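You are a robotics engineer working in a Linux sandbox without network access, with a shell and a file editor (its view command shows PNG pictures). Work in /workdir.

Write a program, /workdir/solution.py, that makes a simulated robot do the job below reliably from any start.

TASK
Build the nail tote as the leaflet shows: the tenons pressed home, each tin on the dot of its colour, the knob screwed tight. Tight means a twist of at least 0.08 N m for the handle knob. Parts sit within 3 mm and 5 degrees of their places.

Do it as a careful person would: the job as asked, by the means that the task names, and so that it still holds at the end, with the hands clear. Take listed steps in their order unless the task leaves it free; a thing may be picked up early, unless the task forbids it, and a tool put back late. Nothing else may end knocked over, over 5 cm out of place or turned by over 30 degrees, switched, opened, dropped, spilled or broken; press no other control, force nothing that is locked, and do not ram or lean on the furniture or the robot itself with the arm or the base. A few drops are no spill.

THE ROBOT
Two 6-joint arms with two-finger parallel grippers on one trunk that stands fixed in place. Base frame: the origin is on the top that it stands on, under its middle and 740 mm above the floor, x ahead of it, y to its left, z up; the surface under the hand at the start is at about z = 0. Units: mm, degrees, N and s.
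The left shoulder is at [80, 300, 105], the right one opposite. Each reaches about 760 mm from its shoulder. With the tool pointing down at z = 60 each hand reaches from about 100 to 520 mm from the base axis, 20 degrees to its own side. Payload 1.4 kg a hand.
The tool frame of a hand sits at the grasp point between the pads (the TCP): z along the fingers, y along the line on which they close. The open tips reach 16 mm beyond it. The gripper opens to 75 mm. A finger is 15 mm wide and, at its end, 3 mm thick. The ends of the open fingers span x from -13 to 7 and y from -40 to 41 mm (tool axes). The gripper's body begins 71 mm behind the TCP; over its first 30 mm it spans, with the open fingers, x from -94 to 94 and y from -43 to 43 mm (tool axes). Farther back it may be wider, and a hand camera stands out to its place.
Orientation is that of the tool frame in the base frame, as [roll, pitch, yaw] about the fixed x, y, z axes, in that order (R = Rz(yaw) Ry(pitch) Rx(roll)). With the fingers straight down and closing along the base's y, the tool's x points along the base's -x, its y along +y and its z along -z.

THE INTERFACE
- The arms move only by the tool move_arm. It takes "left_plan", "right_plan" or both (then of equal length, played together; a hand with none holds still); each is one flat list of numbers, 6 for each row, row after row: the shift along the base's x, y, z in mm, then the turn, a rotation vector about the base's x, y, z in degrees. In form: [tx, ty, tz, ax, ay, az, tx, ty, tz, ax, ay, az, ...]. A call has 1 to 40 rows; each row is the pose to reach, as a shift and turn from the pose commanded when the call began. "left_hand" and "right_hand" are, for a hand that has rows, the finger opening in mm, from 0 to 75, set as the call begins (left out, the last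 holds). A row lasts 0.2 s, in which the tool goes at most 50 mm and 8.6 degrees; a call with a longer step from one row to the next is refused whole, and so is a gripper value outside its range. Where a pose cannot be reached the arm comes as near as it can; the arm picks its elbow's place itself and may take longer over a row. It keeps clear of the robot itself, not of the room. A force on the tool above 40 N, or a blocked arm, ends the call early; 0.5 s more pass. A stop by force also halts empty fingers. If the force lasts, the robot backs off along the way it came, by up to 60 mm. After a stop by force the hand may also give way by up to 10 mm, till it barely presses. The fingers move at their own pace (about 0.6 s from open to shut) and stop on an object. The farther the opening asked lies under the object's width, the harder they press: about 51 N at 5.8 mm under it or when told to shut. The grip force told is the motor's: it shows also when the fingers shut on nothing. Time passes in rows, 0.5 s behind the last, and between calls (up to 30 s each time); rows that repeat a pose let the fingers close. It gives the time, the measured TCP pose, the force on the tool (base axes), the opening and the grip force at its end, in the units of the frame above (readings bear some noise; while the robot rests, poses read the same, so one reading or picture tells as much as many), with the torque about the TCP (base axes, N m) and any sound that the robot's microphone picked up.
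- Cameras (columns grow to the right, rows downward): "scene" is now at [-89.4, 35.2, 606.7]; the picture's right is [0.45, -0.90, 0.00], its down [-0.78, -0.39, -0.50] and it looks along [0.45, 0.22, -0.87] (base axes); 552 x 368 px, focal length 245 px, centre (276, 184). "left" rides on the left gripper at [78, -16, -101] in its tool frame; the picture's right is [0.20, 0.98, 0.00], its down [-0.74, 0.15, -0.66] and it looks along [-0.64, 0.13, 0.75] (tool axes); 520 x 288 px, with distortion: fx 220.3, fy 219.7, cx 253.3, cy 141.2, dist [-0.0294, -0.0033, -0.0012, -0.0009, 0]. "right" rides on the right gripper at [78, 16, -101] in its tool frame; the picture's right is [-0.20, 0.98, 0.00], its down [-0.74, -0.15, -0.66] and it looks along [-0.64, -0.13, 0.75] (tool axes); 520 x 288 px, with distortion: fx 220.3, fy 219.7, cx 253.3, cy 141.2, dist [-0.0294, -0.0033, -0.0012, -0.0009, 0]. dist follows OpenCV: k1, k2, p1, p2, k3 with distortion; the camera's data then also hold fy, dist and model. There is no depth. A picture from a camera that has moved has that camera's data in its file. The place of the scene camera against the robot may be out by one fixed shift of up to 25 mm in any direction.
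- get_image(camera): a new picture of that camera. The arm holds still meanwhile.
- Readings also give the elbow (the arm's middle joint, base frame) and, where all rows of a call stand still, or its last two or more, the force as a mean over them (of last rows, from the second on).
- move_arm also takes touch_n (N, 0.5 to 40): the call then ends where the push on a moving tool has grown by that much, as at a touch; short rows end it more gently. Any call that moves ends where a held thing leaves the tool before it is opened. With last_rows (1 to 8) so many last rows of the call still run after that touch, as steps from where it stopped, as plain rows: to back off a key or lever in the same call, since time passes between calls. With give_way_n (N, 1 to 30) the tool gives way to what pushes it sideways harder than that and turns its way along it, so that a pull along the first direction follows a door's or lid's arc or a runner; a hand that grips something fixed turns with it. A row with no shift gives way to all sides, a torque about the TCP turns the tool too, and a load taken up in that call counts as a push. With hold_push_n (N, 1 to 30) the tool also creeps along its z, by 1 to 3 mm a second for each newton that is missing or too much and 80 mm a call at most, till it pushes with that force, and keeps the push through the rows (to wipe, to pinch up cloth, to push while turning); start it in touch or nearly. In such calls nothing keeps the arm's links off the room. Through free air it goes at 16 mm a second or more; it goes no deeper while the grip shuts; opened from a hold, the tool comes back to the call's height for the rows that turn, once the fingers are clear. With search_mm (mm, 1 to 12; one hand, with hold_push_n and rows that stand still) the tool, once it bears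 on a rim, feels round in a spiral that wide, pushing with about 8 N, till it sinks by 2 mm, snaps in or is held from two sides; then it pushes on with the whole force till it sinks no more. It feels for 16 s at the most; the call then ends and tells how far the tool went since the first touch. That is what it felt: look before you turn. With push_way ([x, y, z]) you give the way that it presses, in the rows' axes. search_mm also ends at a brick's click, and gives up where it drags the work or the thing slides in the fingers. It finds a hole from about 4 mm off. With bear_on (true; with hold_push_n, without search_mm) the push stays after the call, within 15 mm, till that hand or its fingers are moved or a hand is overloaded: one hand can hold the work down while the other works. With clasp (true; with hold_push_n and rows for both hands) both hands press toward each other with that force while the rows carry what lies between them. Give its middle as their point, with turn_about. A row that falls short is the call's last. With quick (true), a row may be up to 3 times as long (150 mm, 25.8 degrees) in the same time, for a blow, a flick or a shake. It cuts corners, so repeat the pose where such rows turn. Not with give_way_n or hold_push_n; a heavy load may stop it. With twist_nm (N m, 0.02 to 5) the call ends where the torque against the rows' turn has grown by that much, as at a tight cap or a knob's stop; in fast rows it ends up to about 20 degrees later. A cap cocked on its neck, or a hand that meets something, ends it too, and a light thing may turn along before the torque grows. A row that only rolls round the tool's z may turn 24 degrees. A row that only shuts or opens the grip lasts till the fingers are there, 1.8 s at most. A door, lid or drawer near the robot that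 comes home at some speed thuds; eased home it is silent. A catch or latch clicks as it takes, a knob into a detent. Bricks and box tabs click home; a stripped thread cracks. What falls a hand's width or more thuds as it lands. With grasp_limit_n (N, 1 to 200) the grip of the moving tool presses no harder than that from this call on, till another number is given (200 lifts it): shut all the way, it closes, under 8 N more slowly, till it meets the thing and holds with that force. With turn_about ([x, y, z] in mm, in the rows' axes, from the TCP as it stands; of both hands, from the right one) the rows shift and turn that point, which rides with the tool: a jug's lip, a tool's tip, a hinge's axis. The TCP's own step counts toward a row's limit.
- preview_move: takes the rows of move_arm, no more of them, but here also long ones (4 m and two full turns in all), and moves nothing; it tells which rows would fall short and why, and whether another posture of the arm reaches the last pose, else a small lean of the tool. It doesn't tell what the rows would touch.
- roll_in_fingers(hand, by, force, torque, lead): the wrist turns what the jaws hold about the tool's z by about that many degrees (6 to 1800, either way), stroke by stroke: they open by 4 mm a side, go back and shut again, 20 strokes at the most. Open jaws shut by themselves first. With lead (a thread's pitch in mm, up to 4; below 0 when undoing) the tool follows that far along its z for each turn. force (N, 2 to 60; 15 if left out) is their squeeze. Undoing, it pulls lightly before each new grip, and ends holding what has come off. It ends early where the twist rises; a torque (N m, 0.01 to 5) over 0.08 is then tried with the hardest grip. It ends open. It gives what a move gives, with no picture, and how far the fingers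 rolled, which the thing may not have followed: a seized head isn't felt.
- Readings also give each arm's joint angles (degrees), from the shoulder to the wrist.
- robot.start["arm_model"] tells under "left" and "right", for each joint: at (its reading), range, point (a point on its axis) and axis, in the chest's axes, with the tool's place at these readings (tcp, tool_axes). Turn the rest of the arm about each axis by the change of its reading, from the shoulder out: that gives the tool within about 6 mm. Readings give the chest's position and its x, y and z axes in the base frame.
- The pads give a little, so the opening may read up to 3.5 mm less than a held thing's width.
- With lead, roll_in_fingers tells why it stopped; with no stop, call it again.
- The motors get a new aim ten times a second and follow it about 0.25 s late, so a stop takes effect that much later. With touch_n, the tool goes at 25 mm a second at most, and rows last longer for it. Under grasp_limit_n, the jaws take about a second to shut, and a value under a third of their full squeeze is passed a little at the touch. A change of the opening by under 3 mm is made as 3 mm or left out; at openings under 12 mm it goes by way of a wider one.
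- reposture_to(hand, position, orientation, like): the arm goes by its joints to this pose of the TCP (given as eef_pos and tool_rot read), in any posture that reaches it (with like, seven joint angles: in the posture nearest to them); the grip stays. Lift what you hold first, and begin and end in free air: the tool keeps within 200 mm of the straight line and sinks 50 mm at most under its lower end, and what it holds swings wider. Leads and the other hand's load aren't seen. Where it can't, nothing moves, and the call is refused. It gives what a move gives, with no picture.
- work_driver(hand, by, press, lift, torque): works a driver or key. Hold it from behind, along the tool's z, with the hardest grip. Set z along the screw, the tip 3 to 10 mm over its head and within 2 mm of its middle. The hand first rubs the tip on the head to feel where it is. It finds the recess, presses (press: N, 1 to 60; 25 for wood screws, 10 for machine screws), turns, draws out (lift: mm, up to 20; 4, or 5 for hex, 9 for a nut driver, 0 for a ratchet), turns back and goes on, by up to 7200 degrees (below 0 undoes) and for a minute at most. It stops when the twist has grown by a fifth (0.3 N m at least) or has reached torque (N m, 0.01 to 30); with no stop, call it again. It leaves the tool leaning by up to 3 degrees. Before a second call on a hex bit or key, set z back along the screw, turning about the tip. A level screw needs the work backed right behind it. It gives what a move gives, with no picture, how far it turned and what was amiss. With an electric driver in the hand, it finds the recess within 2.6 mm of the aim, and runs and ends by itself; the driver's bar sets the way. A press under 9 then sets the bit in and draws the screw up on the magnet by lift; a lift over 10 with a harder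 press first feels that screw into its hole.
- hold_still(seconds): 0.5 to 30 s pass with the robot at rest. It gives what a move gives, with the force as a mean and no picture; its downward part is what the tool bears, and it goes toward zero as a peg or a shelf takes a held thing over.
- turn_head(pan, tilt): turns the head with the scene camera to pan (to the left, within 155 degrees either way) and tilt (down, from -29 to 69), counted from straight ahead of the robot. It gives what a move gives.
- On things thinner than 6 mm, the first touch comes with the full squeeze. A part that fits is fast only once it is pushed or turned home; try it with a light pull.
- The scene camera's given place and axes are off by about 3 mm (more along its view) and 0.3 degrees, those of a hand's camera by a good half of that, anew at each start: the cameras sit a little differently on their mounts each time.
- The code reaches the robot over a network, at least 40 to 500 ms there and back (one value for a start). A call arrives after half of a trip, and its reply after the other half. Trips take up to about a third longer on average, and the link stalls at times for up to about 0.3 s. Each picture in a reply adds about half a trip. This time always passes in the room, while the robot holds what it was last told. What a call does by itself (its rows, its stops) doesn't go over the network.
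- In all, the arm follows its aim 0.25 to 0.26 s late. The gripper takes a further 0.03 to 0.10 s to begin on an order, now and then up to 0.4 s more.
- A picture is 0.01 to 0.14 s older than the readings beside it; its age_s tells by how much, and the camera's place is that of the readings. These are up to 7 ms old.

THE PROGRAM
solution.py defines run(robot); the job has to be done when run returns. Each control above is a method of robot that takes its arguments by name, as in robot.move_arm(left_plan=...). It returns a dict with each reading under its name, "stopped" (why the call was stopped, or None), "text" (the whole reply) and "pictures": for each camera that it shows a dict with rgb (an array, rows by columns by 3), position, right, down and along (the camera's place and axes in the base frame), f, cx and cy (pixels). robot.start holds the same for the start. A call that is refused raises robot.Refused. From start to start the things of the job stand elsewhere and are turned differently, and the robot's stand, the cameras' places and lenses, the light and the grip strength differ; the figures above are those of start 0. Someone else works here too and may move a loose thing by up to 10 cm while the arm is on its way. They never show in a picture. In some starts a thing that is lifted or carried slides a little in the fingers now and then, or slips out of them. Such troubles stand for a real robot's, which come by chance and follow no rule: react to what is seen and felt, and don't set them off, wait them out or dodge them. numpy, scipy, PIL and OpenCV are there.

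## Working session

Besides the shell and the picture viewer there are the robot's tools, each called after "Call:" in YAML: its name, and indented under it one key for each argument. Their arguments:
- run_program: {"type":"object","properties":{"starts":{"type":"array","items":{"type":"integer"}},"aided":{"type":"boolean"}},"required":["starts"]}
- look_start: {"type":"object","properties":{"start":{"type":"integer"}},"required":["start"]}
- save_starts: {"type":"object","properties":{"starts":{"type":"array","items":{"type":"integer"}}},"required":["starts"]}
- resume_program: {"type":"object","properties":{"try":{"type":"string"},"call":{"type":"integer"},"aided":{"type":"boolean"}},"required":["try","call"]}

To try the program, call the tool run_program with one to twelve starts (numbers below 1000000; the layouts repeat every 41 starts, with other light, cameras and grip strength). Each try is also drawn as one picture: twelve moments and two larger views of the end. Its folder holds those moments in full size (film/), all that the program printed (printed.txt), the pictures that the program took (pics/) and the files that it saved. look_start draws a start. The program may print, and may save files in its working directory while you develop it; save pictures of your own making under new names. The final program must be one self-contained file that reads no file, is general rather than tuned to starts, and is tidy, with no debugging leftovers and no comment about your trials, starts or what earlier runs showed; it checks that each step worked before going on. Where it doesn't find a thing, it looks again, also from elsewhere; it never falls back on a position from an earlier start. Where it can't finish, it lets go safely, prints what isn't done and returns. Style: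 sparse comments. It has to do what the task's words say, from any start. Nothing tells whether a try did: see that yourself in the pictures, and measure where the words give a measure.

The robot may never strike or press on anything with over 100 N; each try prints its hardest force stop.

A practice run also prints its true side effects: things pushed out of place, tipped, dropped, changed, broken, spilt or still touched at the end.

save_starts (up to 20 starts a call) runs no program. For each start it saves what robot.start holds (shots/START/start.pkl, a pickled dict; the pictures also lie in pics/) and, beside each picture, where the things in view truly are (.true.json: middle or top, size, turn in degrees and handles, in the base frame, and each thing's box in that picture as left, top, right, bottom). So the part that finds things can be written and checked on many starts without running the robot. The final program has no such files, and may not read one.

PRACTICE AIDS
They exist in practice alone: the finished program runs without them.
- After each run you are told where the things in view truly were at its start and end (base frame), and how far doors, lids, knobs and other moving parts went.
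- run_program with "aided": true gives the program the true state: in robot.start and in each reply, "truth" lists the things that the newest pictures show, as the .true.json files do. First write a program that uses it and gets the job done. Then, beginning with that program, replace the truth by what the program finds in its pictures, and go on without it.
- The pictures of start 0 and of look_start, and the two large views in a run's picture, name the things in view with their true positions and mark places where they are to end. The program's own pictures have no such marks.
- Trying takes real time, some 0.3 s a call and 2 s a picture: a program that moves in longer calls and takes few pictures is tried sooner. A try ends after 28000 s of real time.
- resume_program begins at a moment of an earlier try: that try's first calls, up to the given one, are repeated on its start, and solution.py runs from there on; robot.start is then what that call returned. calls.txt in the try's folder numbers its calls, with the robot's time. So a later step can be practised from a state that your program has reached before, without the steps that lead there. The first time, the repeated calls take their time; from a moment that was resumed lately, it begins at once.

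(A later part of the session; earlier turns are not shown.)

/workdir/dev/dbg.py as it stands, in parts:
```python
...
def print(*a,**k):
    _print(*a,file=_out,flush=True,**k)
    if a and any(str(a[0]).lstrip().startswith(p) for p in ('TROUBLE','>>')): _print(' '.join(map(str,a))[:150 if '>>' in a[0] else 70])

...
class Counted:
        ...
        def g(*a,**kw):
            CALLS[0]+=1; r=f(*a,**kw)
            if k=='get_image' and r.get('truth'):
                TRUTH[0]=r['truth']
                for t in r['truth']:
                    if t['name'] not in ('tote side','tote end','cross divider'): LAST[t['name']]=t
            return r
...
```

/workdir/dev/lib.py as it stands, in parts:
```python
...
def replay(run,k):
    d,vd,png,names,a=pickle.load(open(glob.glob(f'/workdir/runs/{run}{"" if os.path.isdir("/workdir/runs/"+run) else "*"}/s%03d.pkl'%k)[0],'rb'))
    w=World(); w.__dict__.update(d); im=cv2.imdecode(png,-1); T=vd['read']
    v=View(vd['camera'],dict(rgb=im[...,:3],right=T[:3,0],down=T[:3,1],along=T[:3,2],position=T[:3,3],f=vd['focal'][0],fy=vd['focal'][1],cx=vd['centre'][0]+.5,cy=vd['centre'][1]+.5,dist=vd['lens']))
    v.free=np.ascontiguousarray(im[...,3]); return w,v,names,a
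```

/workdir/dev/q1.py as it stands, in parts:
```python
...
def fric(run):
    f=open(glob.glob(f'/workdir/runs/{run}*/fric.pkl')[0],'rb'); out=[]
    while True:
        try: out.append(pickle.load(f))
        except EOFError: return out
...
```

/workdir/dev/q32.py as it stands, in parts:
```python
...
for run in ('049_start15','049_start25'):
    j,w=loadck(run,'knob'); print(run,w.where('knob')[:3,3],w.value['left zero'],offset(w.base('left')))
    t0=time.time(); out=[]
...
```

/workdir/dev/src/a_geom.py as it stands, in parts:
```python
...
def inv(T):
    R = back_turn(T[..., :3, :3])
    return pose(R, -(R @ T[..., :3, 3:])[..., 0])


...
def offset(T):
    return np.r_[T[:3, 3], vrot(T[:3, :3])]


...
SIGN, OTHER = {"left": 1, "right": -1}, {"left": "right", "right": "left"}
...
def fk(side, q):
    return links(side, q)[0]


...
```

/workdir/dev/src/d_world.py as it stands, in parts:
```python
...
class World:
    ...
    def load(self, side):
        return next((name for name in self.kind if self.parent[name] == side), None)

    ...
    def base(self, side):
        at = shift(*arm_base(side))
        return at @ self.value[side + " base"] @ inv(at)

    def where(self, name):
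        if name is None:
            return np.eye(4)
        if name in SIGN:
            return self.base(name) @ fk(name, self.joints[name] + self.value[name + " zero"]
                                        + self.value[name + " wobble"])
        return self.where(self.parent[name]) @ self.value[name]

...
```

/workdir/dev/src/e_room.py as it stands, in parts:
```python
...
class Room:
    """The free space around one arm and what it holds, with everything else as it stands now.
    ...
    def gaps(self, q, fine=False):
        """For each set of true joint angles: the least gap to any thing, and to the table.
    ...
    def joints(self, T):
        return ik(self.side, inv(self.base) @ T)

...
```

View /tmp/a.png

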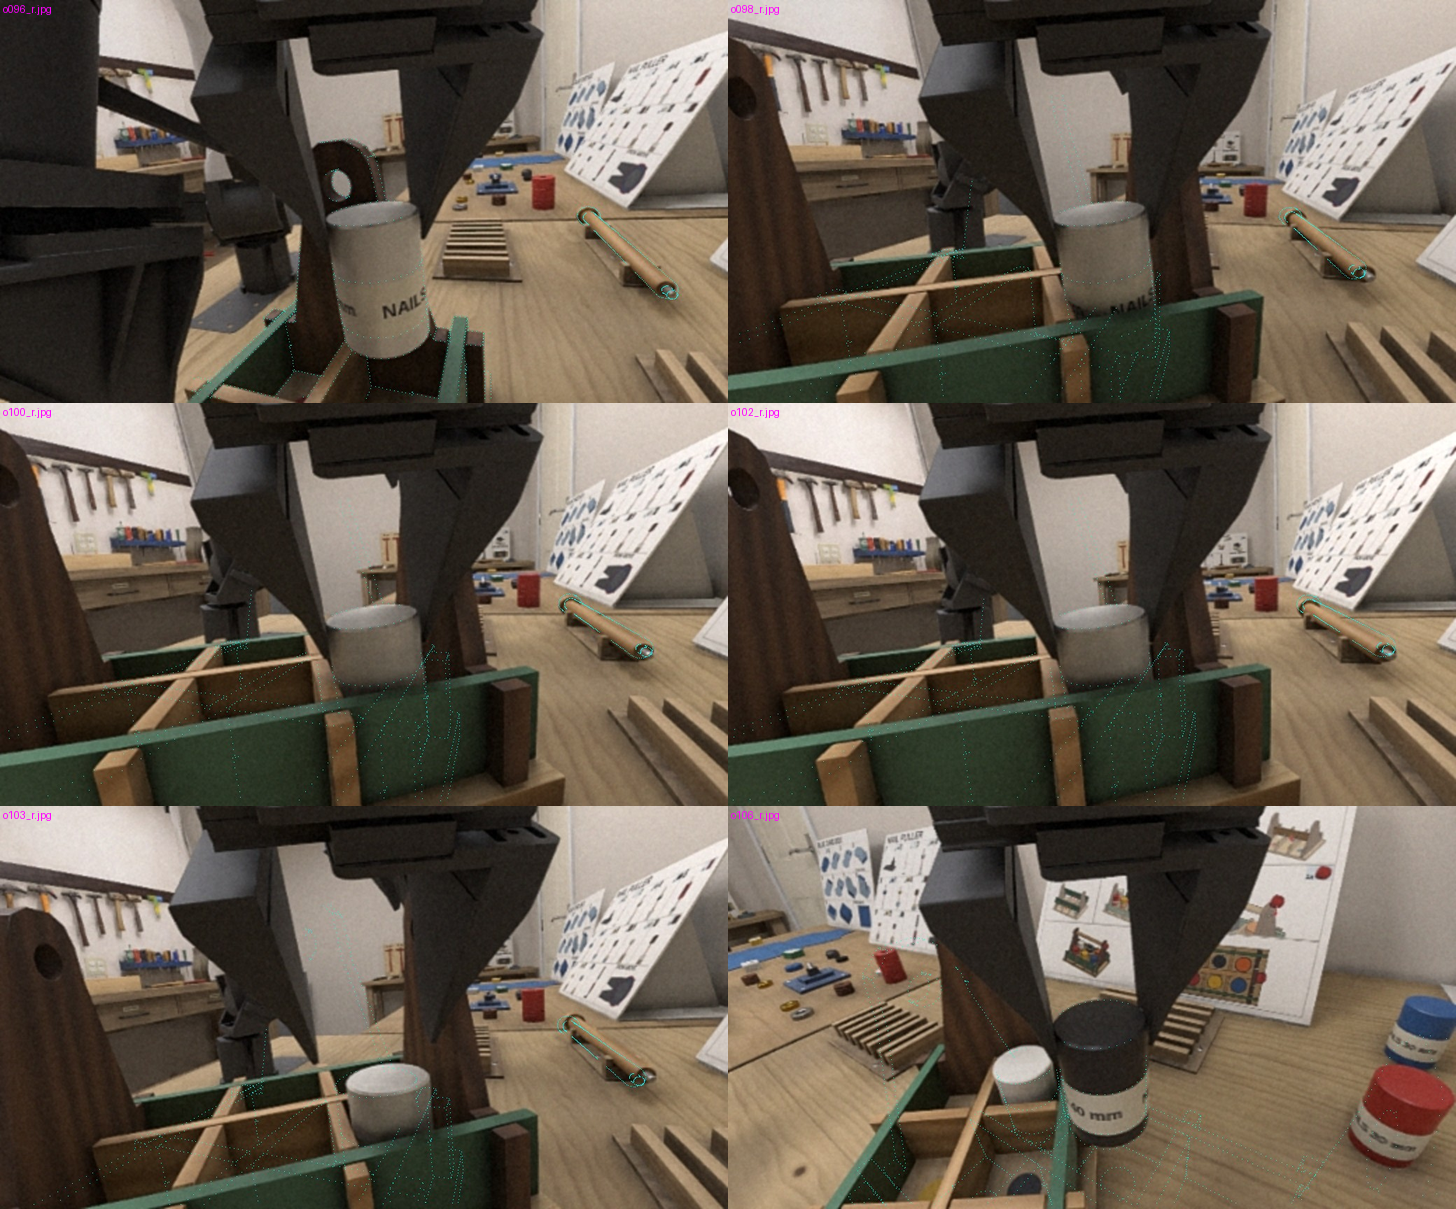

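```bash
cd /workdir/dev; cat > _t.py <<'E'
from lib import *
w,v,names,a=replay('054_start48',97)
F=w.where('floor'); print(offset(F)); 
for s in SIGN: print(s,offset(inv(F)@w.where(s)),w.opening[s])
f=open('../runs/054_start48/fric.pkl','rb'); L=[]
while True:
    try: L.append(pickle.load(f))
    except EOFError: break
k=[i for i,e in enumerate(L) if e[0]=='left' and e[8]=='go' and abs(e[1]-(w.joints['left'])).max()<3]
print(k)
for i in k:
    e=L[i]; room=Room(w,'left',without=('right',)); room2=Room(w,'left')
    for q in e[2]:
        qq=q+w.value['left zero']; g=room.gaps(qq[None]); 
        print(offset(inv(F)@w.base('left')@fk('left',qq))[:3],g[0],room2.gaps(qq[None])[0])
E
OMP_NUM_THREADS=1 python3 _t.py; for s in 43 44 45 47 55 57 61 52 66; do echo $s $(grep -c '^  see [0-9]* . $' ../runs/054_start$s/log.txt) $(grep -c 'make way' ../runs/054_start$s/log.txt); done
```

```text
[248.97  66.24  14.    -0.03  -0.01 -91.24]
left [  0.87 -57.54  66.48   0.22 164.62  -0.86] 21.3
right [-55.57  33.76 100.97 156.35  41.57 -52.62] 39.5
[235]
[ -8.74 -67.95  69.96] [12.39] [-15.07]
[-16.17 -81.38  73.47] [17.19] [-12.94]
[-23.48 -95.17  76.88] [22.71] [-7.37]
[ -29.96 -108.6    80.11] [32.58] [-4.04]
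[ -35.45 -120.3    82.71] [30.52] [-1.45]
[ -40.27 -131.69   85.2 ] [23.03] [-2.91]
[ -37.59 -135.34   88.09] [21.36] [-5.46]
[ -40.68 -143.59   89.91] [19.72] [-8.24]
[ -42.85 -149.64   91.21] [20.72] [-8.61]
[ -44.34 -154.32   92.26] [23.14] [-6.36]
[ -45.14 -156.79   92.87] [21.77] [-2.1]
[ -45.44 -157.17   93.13] [22.36] [3.81]
[ -45.43 -155.61   93.12] [22.56] [11.04]
[ -45.28 -150.97   92.76] [20.7] [19.14]
[ -45.34 -144.89   92.24] [21.2] [21.2]
[ -45.93 -135.03   91.4 ] [19.33] [19.33]
[ -47.43 -123.36   90.56] [11.77] [11.77]
[ -50.21 -109.57   89.74] [4.22] [4.22]
[-57.58 -88.74  84.42] [2.08] [2.08]
[-64.67 -71.1   84.33] [-0.3] [-0.3]
[-74.4  -52.28  82.91] [-5.88] [-5.88]
[-87.21 -24.97  99.08] [-8.57] [-8.57]
[-103.71   -5.14  101.09] [-8.03] [-8.03]
[-123.52   14.13  103.79] [4.57] [4.57]
[-147.47   31.86  106.44] [34.43] [28.94]
[-174.29   48.21  110.75] [40.] [40.]
[-201.72   55.61  110.43] [40.] [40.]
[-234.12   65.99  116.18] [40.] [40.]
[-267.88   72.03  122.85] [40.] [40.]
[-302.11   73.46  130.3 ] [40.] [40.]
[-335.99   70.01  138.68] [40.] [40.]
[-368.43   61.53  148.28] [40.] [40.]
[-397.19   48.46  159.16] [40.] [40.]
[-420.74   32.03  171.14] [40.] [40.]
[-439.27   13.38  183.99] [40.] [40.]
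[-452.99   -6.58  197.57] [40.] [40.]
[-462.26  -27.09  211.74] [40.] [40.]
[-466.19  -41.05  221.65] [40.] [40.]
[-467.32  -45.79  224.98] [40.] [40.]
43 4 0
44 3 1
45 2 0
47 6 0
55 2 1
57 2 0
61 6 0
52 2 0
66 3 2
```

```bash
cd /workdir; grep -v '^  see\|^  grip' runs/054_start66/log.txt | cut -c1-230 | sed -n '/CK rod/,$p' | head -50;  echo; grep -v '^  see\|^  grip' runs/054_start52/log.txt | cut -c1-170 | sed -n '/CK red/,$p' | head -24; cat dev/src/j_handle.py
```

```text
== CK rod call 679 pic 184 t 1015.4
  pick rod left [  5.    0.  -18.1] [-1.3  3.4  0.7] [-2.8 -0.6 -2.6] 19.6
  wriggle [-2.5 -0.3  0.2] [7.6 0.5 0.6] [7.6 0.5 0.6]
  rod [-83.1   0.9 129.7  12.1   0.4   0.2]
  pick rod left [  4.1   1.1 -19.4] [-1.3 -0.7  1.3] [ 0.6 -0.2  0.5] 15.0
  wriggle [-3.2  0.9  0.2] [ 3.7 -2.9 -2.4] [ 2.  -0.5 -2.4] [ 2.2 -1.  -3.8] [ 2.2 -0.8 -2.7]
  wriggle [-3.2 -0.1 -0.5] [ 4.  -1.8 -0.5] [ 4.4 -0.7  0.9] [ 9.8 -2.5  1.2] [ 9.8 -2.5  1.2]
  rod [  1.8  -0.6 130.4  12.2   0.1   0.2]
== CK knob call 772 pic 218 t 1137.0
  aside knob right 5.7 [ -1.5   0.   19.    0.  180.    0. ] [ 240. -160.    0.    0.    0.   45.]
  pick knob right [ -8.9   0.8 -50.3] [ -8.3   0.3 -49.3] [ -7.1   0.9 -48.7] 5.7
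  !! preview right hand would fall short: row 3, 4 (row 3: the arm would meet the robot's body; short by 5.0 mm and 1.0 degrees; another posture of the arm reaches the last pose)
  TROUBLE the right arm would meet the robot 220 [('fit_knob', 2459), ('start_knob', 2466), ('make_handy', 2026), ('move_aside', 2011)]
  !! preview right hand would fall short: row 2, 3, 4, 5, 6, 7, 8, 9, 10, 11, 12, 13, 14, 15, 16, 17, 18, 19, 20, 21, 22, 23, 24, 25, 26 (row 2: the arm would meet the robot's body; short by 26.0 mm and 3.0 degree
  TROUBLE the right arm would meet the robot 220 [('recover', 2611), ('free_hands', 2606), ('park', 1757), ('go', 1145)]
  !! preview right hand would fall short: row 2 (row 2: the arm would meet the robot's body; short by 5.0 mm and 0.0 degrees; another posture of the arm reaches the last pose)
  TROUBLE the right arm would meet the robot 220 [('recover', 2611), ('free_hands', 2606), ('park', 1757), ('go', 1145)]
  !! preview right hand would fall short: row 2, 3, 4, 5, 6, 7, 8, 9, 10, 11, 12, 13, 14, 15, 16, 17, 18, 19, 20, 21, 22, 23, 24, 25 (row 2: the arm would meet the robot's body; short by 19.0 mm and 2.0 degrees; a
  TROUBLE the right arm would meet the robot 220 [('recover', 2611), ('free_hands', 2606), ('park', 1757), ('go', 1145)]
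  !! preview right hand would fall short: row 2, 3, 4, 5, 6, 7, 8, 9, 10, 11, 12, 13, 14, 15, 16, 17, 18, 19, 20, 21, 22, 23, 24, 25, 26, 27 (row 2: the arm would meet the robot's body; short by 23.0 mm and 3.0 de
  TROUBLE the right arm would meet the robot 220 [('recover', 2611), ('free_hands', 2606), ('park', 1757), ('go', 1145)]
  !! preview right hand would fall short: row 2, 3, 4, 5, 6, 7, 8, 9, 10, 11, 12, 13, 14, 15 (row 2: the arm would meet the robot's body; short by 36.0 mm and 4.0 degrees; another posture of the arm reaches the la
  TROUBLE the right arm would meet the robot 220 [('recover', 2611), ('free_hands', 2606), ('park', 1757), ('go', 1145)]
  !! preview right hand would fall short: row 2, 3, 4, 5, 6, 7, 8, 9, 10, 11, 12, 13, 14, 15, 16, 17, 18, 19, 20, 21, 22, 23, 24, 25, 26, 27 (row 2: the arm would meet the robot's body; short by 32.0 mm and 4.0 de
  TROUBLE the right arm would meet the robot 220 [('recover', 2611), ('free_hands', 2606), ('park', 1757), ('go', 1145)]
  !! preview right hand would fall short: row 2, 3, 4, 5, 6, 7, 8, 9, 10, 11, 12, 13, 14, 15, 16, 17, 18, 19, 20, 21, 22, 23, 24, 25 (row 2: the arm would meet the robot's body; short by 24.0 mm and 3.0 degrees; a
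  TROUBLE the right arm would meet the robot 220 [('recover', 2611), ('free_hands', 2606), ('park', 1757), ('go', 1145)]
  !! preview right hand would fall short: row 2, 3, 4, 5, 6, 7, 8, 9, 10, 11, 12, 13, 14, 15, 16, 17, 18, 19, 20, 21, 22, 23, 24, 25, 26, 27, 28, 29 (row 2: the arm would meet the robot's body; short by 31.0 mm an
  TROUBLE the right arm would meet the robot 220 [('recover', 2611), ('free_hands', 2606), ('park', 1757), ('go', 1145)]
  aside knob right 5.3 [ -5.8   0.   19.1   0.  150.    0. ] [ 240. -160.    0.    0.    0.   45.]
  !! t=1193  ["right hand : row 5 (row 5: the arm would meet the robot's body; short by 4.0 mm and 0.0 degrees)"]
  TROUBLE the right arm fell short 223 [('fit_knob', 2459), ('start_knob', 2466), ('make_handy', 2026), ('move_aside', 2011)]
  !! preview right hand would fall short: row 1, 2, 3, 4, 5, 6, 7, 8, 9, 10, 11, 12, 13, 14, 15, 16, 17, 18, 19, 20, 21, 22, 23, 24, 25, 26, 27, 28, 29, 30, 31, 32, 33, 34, 35, 36, 37, 38, 39, 40 (row 1: the arm w
  TROUBLE the right arm would meet the robot 223 [('recover', 2611), ('free_hands', 2606), ('park', 1757), ('go', 1145)]
  !! preview right hand would fall short: row 1, 2, 3 (row 1: the arm would meet the robot's body; short by 18.0 mm and 2.0 degrees; another posture of the arm reaches the last pose)
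  TROUBLE the right arm would meet the robot 223 [('recover', 2611), ('free_hands', 2606), ('park', 1757), ('go', 1145)]
  !! preview right hand would fall short: row 1, 2, 3, 4, 5 (row 1: the arm would meet the robot's body; short by 42.0 mm and 6.0 degrees; another posture of the arm reaches the last pose)
>> verdict lon 0.0 sid 1.1 sid 0.6 red 0.4 yel 0.7 blu 0.9 whi 0.6 bla 1.2 ora 1.0 rod 1.4 cro 0.3 cro 0.3 end 0.0 end 0.9 kno 333.7
Traceback (most recent call last):
  File "solution.py", line 2738, in run
    try: f(robot)
         ~^^^^^^^
  File "solution.py", line 2828, in run
    ck(job,tag); job.attempt(step)
                 ~~~~~~~~~~~^^^^^^
  File "solution.py", line 2640, in attempt
    self.recover()
    ~~~~~~~~~~~~^^
  File "solution.py", line 2611, in recover
    self.free_hands()

== CK red tin call 461 pic 137 t 805.7
  aside red right 9.7 [  -1.5   -0.2   59.5   11.8 -179.6    0. ] [ 220. -280.    0.    0.    0.    0.]
  TROUBLE the red is not where it was 138 [('set_tin', 2082), ('place_tin', 2088), ('make_handy', 2026), ('move_aside', 2011)]
>> LOST red None t 809.6 [ 156.7 -301.8   -0.    -0.1   -0.    -0. ]
  hunt red left 142 0.37 0.61 29.0 [ 123.7 -357.4   -0.3    0.     0.  -178.5]
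  hunt red left 144 0.5 0.58 1.0 [ 124.1 -356.5   -0.3    0.     0.   179.6]
>> found red [ 123.7 -355.9   29. ] tilt 0 t 885 [7.3 4.9 0. ] 0
  aside red right 3.3 [ -1.5   0.   59.5   0.  180.    0. ] [ 220. -120.    0.    0.    0.   30.]
  !! preview right hand would fall short: row 11, 12 (row 11: the arm would meet the robot's body; short by 9.0 mm and 4.0 degrees; no clear posture reaches the last pose
  TROUBLE the right arm cannot stand there 144 [('set_tin', 2082), ('place_tin', 2088), ('make_handy', 2026), ('move_aside', 2011)]
  tin right -9.3 10.0
  TROUBLE the red is not where it was 145 [('set_tin', 2082), ('place_tin', 2095), ('pick', 1940), ('take', 1898)]
>> LOST red None t 884.7 [ 123.7 -355.9   -0.    -0.     0.    -0.1]
  hunt red left 149 0.35 0.5 63.3 [ 124.  -356.8   -0.2    0.     0.  -169.9]
  hunt red left 151 0.5 0.55 0.9 [ 124.4 -357.4   -0.7    0.     0.  -174.9]
>> found red [ 123.6 -356.4   29. ] tilt 0 t 950 [7.4 5.4 0. ] 0
  tin right -9.3 10.0
  TROUBLE the red is not where it was 151 [('set_tin', 2082), ('place_tin', 2095), ('pick', 1940), ('take', 1898)]
>> LOST red None t 949.9 [ 123.6 -356.4   -0.    -0.     0.    -0.1]
  hunt red left 155 0.34 0.54 62.8 [ 124.4 -356.7   -0.7    0.     0.   178.9]
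  hunt red left 157 0.5 0.56 0.9 [ 124.5 -357.6   -0.8    0.     0.   173.4]
>> found red [ 123.9 -356.4   29. ] tilt 0 t 1011 [7.1 5.4 0. ] 0
  tin right -9.3 10.0
  TROUBLE the red is not where it was 157 [('set_tin', 2082), ('place_tin', 2095), ('pick', 1940), ('take', 1898)]
# ---------------------------------------------------------------- the handle

ROD_TIP, STUD_TIP, ROD_HALFWAY, ROD_HOME = 103.0, 113.0, -84.0, 1.0
ROLL_FROM, ROLL_TO = -15, 105


class Handle(Job):
    knob_started = False

    def rod_at(self, plan, tip, roll=0.0):
        """The tool pose that holds the rod level with the end of its shaft at this point of the tote."""
        return self.tool_for("rod", pose(Rx(roll), tip) @ shift(-ROD_TIP, 0, 0) @ plan.turn_to)

    def rod_tip(self):
        return apply(self.in_tote("rod"), [ROD_TIP, 0, 0])

    def feed_rod(self, plan, x, pace=8):
        self.rig.line(plan.side, self.rod_at(plan, [x, 0, ROD_Z]), pace)
        self.world.doubt("floor", [2, 0.7, 0, 0, 0, 0.3])
        self.world.unsettle("rod", 0.7)
        self.look_both(plan.side)
        return self.rod_tip()[0]

    def wriggle_rod(self, plan, face):
        """Leans the rod's end lightly on the rim of the hole, and circles and rolls it until it slips in."""
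        rig, side, aim = self.rig, plan.side, np.array([face + 4, 0, ROD_Z])
        tip, push = apply(self.world.value["rod"], [ROD_TIP, 0, 0]), 1.5 * self.world.where("floor")[:3, 0]
        rig.settle(side, self.rod_at(plan, aim - [7, 0, 0]), 0.8, tip, (1, 0.25, 1, 0.4, 0.4, 0.4), 3)
        log = [self.rod_tip() - [face, 0, ROD_Z]]  #D
        shares = (0.25, 0.5, 0.75, 1)
        rig.guide(side, [self.rod_at(plan, aim - [7 * (1 - t), 0, 0]) for t in shares], np.outer(shares, push), tip)
        for turns in np.arange(1, 31).reshape(3, 10) / 10:
            log.append(self.rod_tip() - [face, 0, ROD_Z])  #D
            if self.rod_tip()[0] > face + 5.5:
                break
            poses = [self.rod_at(plan, aim + Rx(360 * t)[1] * 1.7 * t, 9 * np.sin(2 * np.pi * t)) for t in turns]
            rig.guide(side, poses, [push] * 10, tip)
        print("  wriggle", *log, self.rod_tip() - [face, 0, ROD_Z])  #D

    def thread_rod(self, plan, face, stop):
        """Feeds the held rod through the hole that opens at x = face, until its middle is at stop."""
        side = plan.side
        self.feed_rod(plan, self.rod_tip()[0])
        self.feed_rod(plan, face - 20)
        self.watch(OTHER[side], apply(self.world.where("floor"), [[face - k, 0, ROD_Z] for k in (15, 30, 60)]),
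                   30 * SIGN[side], 40, 170, [self.rod_at(plan, [face + 16, 0, ROD_Z])])
        self.look_both(side)
        for attempt in range(9):
            for depth in (-14, -4)[attempt % 3 > 0:]:
                self.feed_rod(plan, face + depth)
            self.wriggle_rod(plan, face)
            if self.rod_tip()[0] > face + 3.5 and self.feed_rod(plan, face + 13, 4) > face + 8:
                break
        else:
            raise Trouble("the rod does not go through its hole")
        ends = [self.rod_at(plan, [x, 0, ROD_Z]) for x in np.linspace(face + 16, stop + ROD_TIP, 3)]
        self.watch(OTHER[side], apply(self.world.where("floor"), [[stop + STUD_TIP, 0, ROD_Z]]), 30 * SIGN[side], 40, 170, ends)
        for spare in (5, 7, 9):
            self.feed_rod(plan, stop + ROD_TIP, 10)
            print("  rod", offset(self.in_tote("rod")))  #D
            if self.in_tote("rod")[0, 3] > stop - spare:
                return
        raise Trouble("the rod sticks in its hole")

    def plan_rod(self, places, x, lift):
        goal = self.world.where("floor") @ shift(x, 0, ROD_Z)
        return self.plan("rod", rod_grasps(*places), LEANS, goal, LEANS, (lift, 0), ("left",))

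    def in_line(self, name):
        """Whether this is the rod or the knob, and at the handle's line."""
        x, y, z = self.rod_tip() if name == "rod" else self.in_tote(name)[:3, 3]
        return name in ("rod", "knob") and abs(x) < END_X + 45 and np.hypot(y, z - ROD_Z) < 15

    def start_rod(self):
        """Feeds the rod through the first end, as far as the hand can follow it."""
        world = self.world

        def planner():
            return self.plan_rod([(-36, 180), (-25, 180)], ROD_HALFWAY, 40)

        if not self.in_line("rod"):
            self.make_handy("rod", planner, 1)
        plan = planner()
        if not self.in_line("rod"):
            self.pick("rod", plan, 40)
            self.go(plan.side, self.rod_at(plan, [-END_X - 36, 0, ROD_Z]))
        self.thread_rod(plan, -END_X - 6, ROD_HALFWAY)
        self.leave_rod()

    def leave_rod(self):
        x = self.in_tote("rod")[0, 3]
        if x < -15:
            self.world.put("rod", pose(Ry(2), [x, 0, ROD_Z]), [2, 1, 1, 0, 2.5, 2], "floor")
        else:
            self.world.put("rod", shift(ROD_HOME, 0, ROD_Z - 0.4), [1.5, 0.3, 0.2, 0, 0.1, 0.1], "floor")
        self.release("left")

    def fit_rod(self):
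        if not self.in_line("rod") or self.world.load("left") and self.plans["left"].grasp.G[0, 3] < 0:
            self.start_rod()
        plan = self.plan_rod([(30, 0), (30, 180), (15, 0)], ROD_HOME, 0)
        self.take("rod", plan)
        self.thread_rod(plan, END_X - 6, ROD_HOME + 2)
        self.leave_rod()

    def knob_face(self):
        """The middle of the knob's flat face, in the right tool's frame."""
        held = self.world.load("right") == "knob"
        return (self.world.value["knob"] if held else inv(self.plans["right"].grasp.G))[:3, 3]

    def knob_at(self, gap, roll):
        """The right tool's pose with the knob's flat face this far from the rod's shoulder."""
        middle = pose(Ry(-90) @ Rz(roll + 180), [self.rod_tip()[0] + gap, 0, ROD_Z - 0.3])
        return self.world.where("floor") @ middle @ shift(*-self.knob_face())

    def knob_gap(self):
        return self.in_tote("knob")[0, 3] - self.rod_tip()[0]

    def plan_knob(self):
        here = self.world.where("knob")
        return self.plan("knob", round_grasps("knob", (0,)), TURNS, here, TURNS, (60, 60), ("right",))

    def hold_rod(self):
        """The left hand keeps the rod from turning."""
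        world = self.world
        grasps = rod_grasps((-62, 0), (-48, 180))
        self.take("rod", self.plan("rod", grasps, LEANS[2:5], world.where("rod"), STILL, (0, 0), ("left",)))

    def fit_knob(self):
        if self.world.parent["knob"] != "floor":
            self.start_knob()
        self.tighten_knob()

    def start_knob(self):
        """Sets the knob on the stud and turns it until a light pull no longer parts the two."""
        world, rig = self.world, self.rig
        if not self.in_line("knob"):
            self.make_handy("knob", self.plan_knob)
            self.pick("knob", self.plan_knob(), 60)
            self.look("right")
            self.go("right", self.knob_at(40, ROLL_TO))
            for roll in (ROLL_TO, 45, ROLL_FROM):
                rig.line("right", self.knob_at(40, roll), 35)
                self.look("right")
        rig.line("right", self.knob_at(20, ROLL_FROM), 10)
        if not world.load("left"):
            self.watch("left", apply(world.where("floor"), [[x, 0, ROD_Z] for x in (112, 124)]), -75, 40, 150)
            self.look_both("left")
        self.knob_started = True
        self.hold_rod()
        axis = world.where("floor")[:3, 0]
        rig.press("left", 3 * axis)
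        self.look("left")
        hold = world.where("left")
        for attempt in range(6):
            self.turn_knob_on(min(1.5 * attempt, 5), -(4 + attempt % 2) * axis)
            seated, gap = world.where("right"), self.knob_gap()
            rig.line("left", shift(*-9 * axis) @ hold, 3)
            a = self.knob_gap()  #D
            rig.line("right", shift(*9 * axis) @ seated, 3)
            caught = self.knob_gap() < gap + 6
            print("  knob", round(gap, 1), round(a, 1), round(self.knob_gap(), 1), rig.miss("left", hold)[:3], rig.miss("right", seated)[:3])  #D
            rig.line("right", seated if caught else self.knob_at(30, ROLL_FROM), 30)
            rig.line("left", hold, 3)
            if caught:
                return world.put("knob", pose(Ry(90), [END_X + 10, 0, ROD_Z]), [0.3, 0.3, 2, 0, 0, 0], "floor")
            rig.press("left", 3 * axis)
        raise Trouble("the knob does not catch its thread")

    def turn_knob_on(self, radius, push):
        """One stroke with the knob pushed onto the stud, circling by radius to find it."""
        rig = self.rig
        for gap in (20, 13):
            rig.line("right", self.knob_at(gap, ROLL_FROM), 6)
            self.look("right")
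            face = self.knob_face()
            rig.settle("right", self.knob_at(gap, ROLL_FROM), 0.7, face, (1, 0.25, 1, 0.4, 0.05, 0.4), 4)
        rig.guide("right", [self.knob_at(gap, ROLL_FROM) for gap in (12, 11, 10, 9, 8)], np.outer((0, 0, 0.5, 1, 1), push), face)
        for t in np.linspace(0, 1, 31)[1:].reshape(3, 10):
            circling = circle(radius, n=10) * np.sin(np.pi * np.minimum(1.5 * t, 1))[:, None]
            rolls = ROLL_FROM + (ROLL_TO - ROLL_FROM) * t
            rig.guide("right", [self.knob_at(8, roll) @ shift(*xy, 0) for roll, xy in zip(rolls, circling)], [push] * 10, face)

    def stroke(self, roll, opening, **options):
        rig, arm = self.rig, self.rig.arms["right"]
        start = heading((inv(self.knob_at(0, 0)) @ self.world.where("right"))[:, 0])
        path = [rig.reading_for("right", self.knob_at(0, start + (roll - start) * t)) for t in rig.easing(15)]
        return rig.send("right", [arm.aim] * 3 + arm.lead(path), opening, **options)

    def tighten_knob(self):
        """Screws the knob on, stroke by stroke, until it has held against the twist three times running."""
        world, rig, arm = self.world, self.rig, self.rig.arms["right"]
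        axis, tight = world.where("floor")[:3, 0], 0
        self.hold_rod()
        if norm(rig.miss("right", self.knob_at(0, 0), self.knob_face())[:3]) > 20:
            self.go("right", self.knob_at(40, ROLL_FROM), opening=44)
            self.look("right")
            rig.line("right", self.knob_at(0, ROLL_FROM), 8)
        for k in range(40):
            self.stroke(ROLL_FROM, 44)
            if k % 3 == 0:
                world.unsettle("floor", 0.7)
                self.look_both("right")
            rig.settle("right", self.knob_at(0, ROLL_FROM), 1.5, self.knob_face(), (1, 0.5, 1, 0.4, 0.05, 0.4), 2)
            stopped = self.stroke(ROLL_TO, 0, twist_nm=0.2)["stopped"]
            if arm.opening < 20:
                raise Dropped("knob")
            twist = (arm.torque - rig.arms["left"].torque) @ axis / 2
            print("  stroke", k, round(twist, 2), bool(stopped), arm.opening)  #D
            tight = tight + 1 if stopped or twist > 0.13 else 0
            if tight == 3:
                break
        else:
            raise Trouble("the knob does not get tight")
        self.leave_knob()
        self.leave_rod()

    def leave_knob(self):
        self.rig.relax("right")
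        self.rig.grip("right", 44)
        self.rig.line("right", self.world.where("right") @ shift(0, 0, -40), 14)
```

```bash
cd /workdir; sed -n '1,22p;88,199p' dev/src/a_geom.py; sed -n '118,173p' dev/src/b_shapes.py; cat dev/dry2.py
```

```text
"""Builds the nail tote: floor, cross dividers, ends, long divider, sides, tins, rod, knob.

Lengths are in mm, angles in degrees, poses are 4 x 4 matrices in the base frame.
"""
import contextlib
import copy
import functools
import itertools
import re

import cv2
import numpy as np


# ---------------------------------------------------------------- geometry

UP = np.array([0.0, 0.0, 1.0])


def rotv(v):
    return cv2.Rodrigues(np.radians(np.asarray(v, float)))[0]


def unit(v):
    return v / np.maximum(norm(v), 1e-9)[..., None]


def wrap(a, period=360):
    return (a + period / 2) % period - period / 2


def heading(v):
    return np.degrees(np.arctan2(v[..., 1], v[..., 0]))


def blend(A, B, t):
    turn = rotv(t * vrot(B[:3, :3] @ A[:3, :3].T))
    return pose(turn @ A[:3, :3], A[:3, 3] + t * (B[:3, 3] - A[:3, 3]))


def down(yaw=0.0, tilt=0.0):
    """Fingers down, the camera looking toward yaw; tilt swings the fingers that way."""
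    return Rz(yaw) @ Ry(-tilt) @ np.diag([-1.0, 1.0, -1.0])


# ---------------------------------------------------------------- arm kinematics

SIGN, OTHER = {"left": 1, "right": -1}, {"left": "right", "right": "left"}
UPPER_ARM, FOREARM, FOREARM_BEND, WRIST = 264.0, 252.2, 13.78, 74.0
HAND = np.array([44.0, 0.0, 165.7])
LIMITS = np.array([[-148, 173], [-88, 118], [24, 175], [-88, 88], [2, 178], [-118, 118]], float)
# Balls (x, y, z, radius) that fill the mast and, as each arm meets them, both shoulders.
MAST = [[-4, 0, 25, 52], [1, 0, 70, 36], [-4, 0, 110, 24], [-9, 0, 150, 19], [-17, 0, 190, 17], [-28, 0, 230, 17],
        [-38, 0, 270, 17], [-48, 0, 315, 18], [-58, 0, 360, 20], [-66, 0, 420, 30], [-80, 0, 500, 57], [-90, 0, 600, 87]]
BODY = {side: np.array(MAST + [[60, 300 * s, 108, 61], [60, -300 * s, 95, 42]], float) for side, s in SIGN.items()}


def mount_gaps(P):
    """How far these points are from the boxes that the robot keeps clear round the mounts of its arms."""
    out = np.stack([abs(P[..., 0] - 59.5) - 34, abs(abs(P[..., 1]) - 300) - 109, P[..., 2] - 61])
    return np.sqrt(np.square(np.maximum(out, 0)).sum(0)) + np.minimum(out.max(0), 0)


def arm_base(side):
    return np.array([60.0, 300.0 * SIGN[side], 105.0])


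def links(side, q):
    """The tool's pose, and the places of shoulder, elbow and both wrist joints."""
    s, q = SIGN[side], np.moveaxis(q, -1, 0)
    A = Rz(-s * q[0])
    shoulder = arm_base(side) + A[..., 0] * 20
    elbow = shoulder + (A @ Ry(q[1]))[..., 2] * UPPER_ARM
    wrist = elbow + (A @ Ry(q[1] + q[2] - FOREARM_BEND))[..., 2] * FOREARM
    B = A @ Ry(q[1] + q[2] + q[3])
    knuckle = wrist + B[..., 2] * WRIST
    R = B @ Rx(-s * (q[4] - 90)) @ Rz(-s * q[5])
    return pose(R, knuckle + R @ HAND), (shoulder, elbow, wrist, knuckle)


def fk(side, q):
    return links(side, q)[0]


def ik(side, T):
    """Joint angles for a tool pose; the elbow comes out straight where the pose is too far."""
    s, R = SIGN[side], T[..., :3, :3]
    w = T[..., :3, 3] - R @ HAND - arm_base(side)
    swing = heading(w)
    R = Rz(-swing) @ R
    pitch = (heading(R[..., ::-2, 2]) + 60) % 360 - 60
    bend = np.degrees(np.arcsin(np.clip(-R[..., 1, 2], -1, 1)))
    u = np.stack([w[..., 2], norm(w[..., :2]) - 20], -1) - Ry(pitch)[..., ::-2, 2] * WRIST
    e = np.arccos(np.clip((norm(u) ** 2 - UPPER_ARM ** 2 - FOREARM ** 2) / (2 * UPPER_ARM * FOREARM), -1, 1))
    q1 = heading(u) - np.degrees(np.arctan2(FOREARM * np.sin(e), UPPER_ARM + FOREARM * np.cos(e)))
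    q2 = np.degrees(e) + FOREARM_BEND
    roll = heading((Rx(-bend) @ Ry(-pitch) @ R)[..., 0])
    return np.stack([-s * swing, q1, q2, pitch - q1 - q2, 90 - s * bend, -s * roll], -1)


def slack(q):
    """Degrees left to a joint limit, a straight elbow, a wrist over the arm's base or a camera at the upper arm."""
    pitches = np.radians(np.cumsum(q[..., 1:4], -1) - [0, FOREARM_BEND, 0])
    outreach = 20 + np.sin(pitches) @ [UPPER_ARM, FOREARM, WRIST]
    spare = np.minimum((q - LIMITS[:, 0]) * [1, 1, 0.4, 1, 1, 1], LIMITS[:, 1] - q).min(-1)
    folded = np.maximum(205 - q[..., 2] - q[..., 3], abs(q[..., 5]) - 24)
    return np.min([spare, (outreach - 90) / 5, folded], 0)


def jacobian(side, q):
    """Shift (mm) and turn (degrees) of the TCP, in base axes, for each degree of each joint."""
    T, (shoulder, elbow, wrist, knuckle) = links(side, q)
    s = SIGN[side]
    B = Rz(-s * q[0]) @ Ry(q[1] + q[2] + q[3])
    axes = np.array([[0, 0, -s], B[:, 1], B[:, 1], B[:, 1], -s * B[:, 0], -s * T[:3, 2]])
    points = np.array([arm_base(side), shoulder, elbow, wrist, knuckle, knuckle])
    return np.vstack([np.radians(np.cross(axes, T[:3, 3] - points)).T, axes.T])


def burden(side, q):
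    """The torque (N m) that the arm's own weight puts on each joint."""
    T, (shoulder, elbow, wrist, knuckle) = links(side, q)
    B = Rz(-SIGN[side] * q[0]) @ Ry(q[1] + q[2] + q[3])
    at = np.array([(shoulder + elbow) / 2, (elbow + wrist) / 2, (wrist + knuckle) / 2, knuckle + 60 * T[:3, 2]])
    weight = np.array([13.0, 10.0, 4.4, 10.0])
    joints = zip((shoulder, elbow, wrist, knuckle), (B[:, 1],) * 3 + (-SIGN[side] * B[:, 0],))
    torque = [weight[k:] @ (at[k:] - p) @ [a[1], -a[0], 0] / 1000 for k, (p, a) in enumerate(joints)]
    return np.r_[0, torque, 0]


def sag(side, q):
    return burden(side, q) * [0, 0.04, 0.05, 0.14, 0.12, 0]



def rails(length, height, slots):
    """Pairs of rails along y on a plate, for slots given as (x, width)."""
    edges = [(x + s * width / 2 + 4 * s + side, z) for x, width in slots for s in (-1, 1)
             for side, z in ((-4, 4), (-4, height), (4, height), (4, 4))]
    return Prism([(edges[0][0], 0), (edges[-1][0], 0), *edges[-2:0:-1]], -length / 2, length / 2, pose(Rx(90)))


def notch(x, width, mouth, way=1):
    a, b = x - way * width / 2, x + way * width / 2
    return [(a, mouth), (a, 20), (b, 20), (b, mouth)]


# The tote's own frame lies in the middle of the floor's top face, with x toward the knob.
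FLOOR_TOP, CROSS_X, END_X, SIDE_Y, ROD_Z = 14.0, 31.0, 96.0, 58.0, 130.0
TIN_RADIUS, TIN_HEIGHT = 20.0, 58.0
DOTS = {"white": (-62.5, 29), "black": (0, 29), "orange": (62.5, 29),
        "red": (-62.5, -29), "yellow": (0, -29), "blue": (62.5, -29)}
ROUND = (*DOTS, "knob")
SLOTS = [rectangle(width, 60, s * x) for x, width in ((CROSS_X, 8), (END_X, 12)) for s in (-1, 1)]
FOOT = [(30, -12), (30, 0), (72, 0), (72, 40)] + notch(SIDE_Y, 8.8, 40, -1)
SHAPES = {
    "floor": Prism(rectangle(235.5, 149.5), -FLOOR_TOP, 0, marks=[circle(11, *at, n=24) for at in DOTS.values()] + SLOTS),
    "cross": panel(FOOT + [(4.3, 40), (4.3, 20)], 8),
    "end": panel(FOOT + [(46, 40), (23, 120), (20, 144), (9, 154)], 12, [circle(8.5, 0, ROD_Z, 24)]),
    "long": panel(notch(CROSS_X, 8.8, 0) + [(89, 0), (89, 40)], 8),
    "side": panel(notch(CROSS_X, 8.8, 0) + notch(END_X, 12.8, 0) + [(115, 0), (115, 40)], 8),
    "rod": Lathe([(0, -113), (13, -113), (13, -103), (8, -103), (8, 102), (7, 103), (3.6, 103), (3.6, 111), (0, 113)],
                 pose(Ry(90))),
    "tin": Lathe([(0, 0), *((TIN_RADIUS, z) for z in (0, 10, 34.5, TIN_HEIGHT)), (0, TIN_HEIGHT)]),
    "knob": Lathe([(0, 0), (14, 0), (14, 12), (13.2, 15), (11.4, 17.6), (8.4, 19.9), (4.5, 21.4), (0, 22)]),
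}

OWN_FEET = [("robot", block(64, 200, 0, 8), shift(60, y, 0)) for y in (-300, 300)]
OWN_FEET += [("robot", block(70, 70, 0, 130), shift(x, y, 0)) for x, y in ((60, -300), (60, 300), (-4, 0))]

# How each kind can rest on the table: as the job takes it first, then tipped over.
RESTS = {"floor": [shift(0, 0, FLOOR_TOP)], "rod": [pose(Ry(1.4), [0, 0, 10.5])],
         "tin": [np.eye(4), pose(Ry(90), [-TIN_HEIGHT / 2, 0, TIN_RADIUS]), pose(Rx(180), [0, 0, TIN_HEIGHT])],
         "knob": [np.eye(4), pose(Ry(90), [-8, 0, 14]), pose(Rx(180), [0, 0, 22])],
         "cross": [shift(0, 0, 12), pose(Rx(90), [0, 14, 4])], "end": [shift(0, 0, 12), pose(Rx(90), [0, 60, 6])],
         "long": [np.eye(4), pose(Rx(90), [0, 20, 4])], "side": [np.eye(4), pose(Rx(90), [0, 20, 4])]}
WEIGHT = {"floor": 3.0, "end": 1.5, "tin": 1.5, "cross": 0.5, "long": 0.5, "side": 0.6}

# The racks and the leaflet stand together, in a frame at the middle of the long divider's rack.
RACKED = {"long": pose(Rz(-90), [0, 0, 4]), "side 1": pose(Rz(-90), [40, 0, 4]), "side 2": pose(Rz(-90), [80, 0, 4]),
          "cross 1": shift(-125, 207, 16), "cross 2": shift(-125, 249, 16), "end 1": shift(-125, 291, 16),
          "end 2": shift(-125, 333, 16), "rod": pose(Rz(-90), [24, 250, 22])}
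FIXTURES = [("rails", rails(148, 18, [(0, 9), (40, 9), (80, 9)]), np.eye(4)),
            ("rails", rails(72, 21.5, [(207, 9), (249, 9), (291, 13), (333, 13)]), pose(Rz(90), [-125, 0, 0])),
            ("plate", block(122, 160, 0, 4), shift(40, 0, 0)), ("plate", block(88, 168, 0, 4), shift(-125, 271, 0)),
            ("cradle", panel([(55, 3), (55, 22), (65, 22), (65, 0)], 28), pose(Rz(90), [24, 255, 0])),
            ("other kit", block(40, 230, 0, 30), shift(10, -450, 0)),
            ("other kit", block(260, 300, 0, 50), shift(-10, -660, 0))]
FIXTURES += [("board", block(40, width, 0, 320), pose(Ry(22), [134, y, -8]))
             for y, width in ((15, 430), (-565, 440), (600, 440))]
from dry import *
import collections
rng=np.random.default_rng(int(sys.argv[1])); res=collections.defaultdict(list)
for trial in range(int(sys.argv[2])):
    n=rng.integers(30); j,w=dry(n); name=sys.argv[3:][trial%len(sys.argv[3:])].replace('_',' '); LOG.clear(); kind=w.kind[name]
    j.park('left'); j.park('right'); j.backdrop=True
    place=j.work_place()
    for k in j.in_the_way(place): w.value[k]=next(j.free_spots(k,place,0))[0]
    w.value['floor']=place
    for k in SEATS:
        if k==name: break
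        w.put(k,SEATS[k],[1]*6,'floor')
    if name in ('rod','knob'):
        for k in DOTS: w.put(k,shift(*DOTS[k],0),[1]*6,'floor')
    a=w.where(name)[:2,3]; w.put(name,shift(0,0,-500),[1]*6); room=Room(w,'left',without=(name,'right'))
    for _ in range(1000):
        rest=RESTS[kind][min(1,len(RESTS[kind])-1) if rng.random()<.85 else -1]; xy=a+(place[:2,3]-a)*rng.random()+rng.normal(size=2)*45
        T=pose(Rz(rng.uniform(0,360)),[*xy,0])@rest
        for z in (0,14,24,54)[:4 if kind in THICK else 1]:
            if room.spare(apply(raised(T,z),SHAPES[kind].points)).min()>-.6: break
        else: continue
        break
    w.put(name,raised(T,z),[1]*6); t0=time.time()
    planner={'tin':lambda:j.plan_tin(name),'knob':j.plan_knob,'rod':lambda:j.plan_rod([(-36, 180), (-25, 180)], ROD_HALFWAY, 40)}.get(kind,lambda:j.plan_panel(name))
    try: j.attempt(lambda:j.make_handy(name,planner,{'tin':6,'knob':6,'rod':1}.get(kind,0)),3); e=planner().ease
    except Trouble as t: e=-99
    print(n,name,xy.round(),z,'yaw %.0f'%heading(T[:,0]),'ease %.1f'%e,'cpu %.0f'%(time.time()-t0),[l.split()[3 if ' ' in name else 2][0]+l.split()[4 if ' ' in name else 3] for l in LOG if 'aside' in l],*[l[:60] for l in LOG if 'TROUBLE' in l],flush=True)
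    if e<0:
        like=LIKE_POSES.get(kind,HALF_TURNS); here=w.where(name); out=[]
        for g in all_grasps(kind):
            p=j.plan(name,[g],like,here,like,(65,65))
            if p.ease>-2: out.append('%s%.0f@%.0f/%.0f'%(p.side[0],p.ease,g.G[2,3],np.degrees(np.arccos(-g.G[2,2]))*np.sign(-g.G[2,0])))
        print('    tilt %.0f'%np.degrees(np.arccos(here[2,2])),'picks',*out,'| spots',[len(list(j.free_spots(name,place,r))) for r in range(min(2,len(RESTS[kind])))])
```

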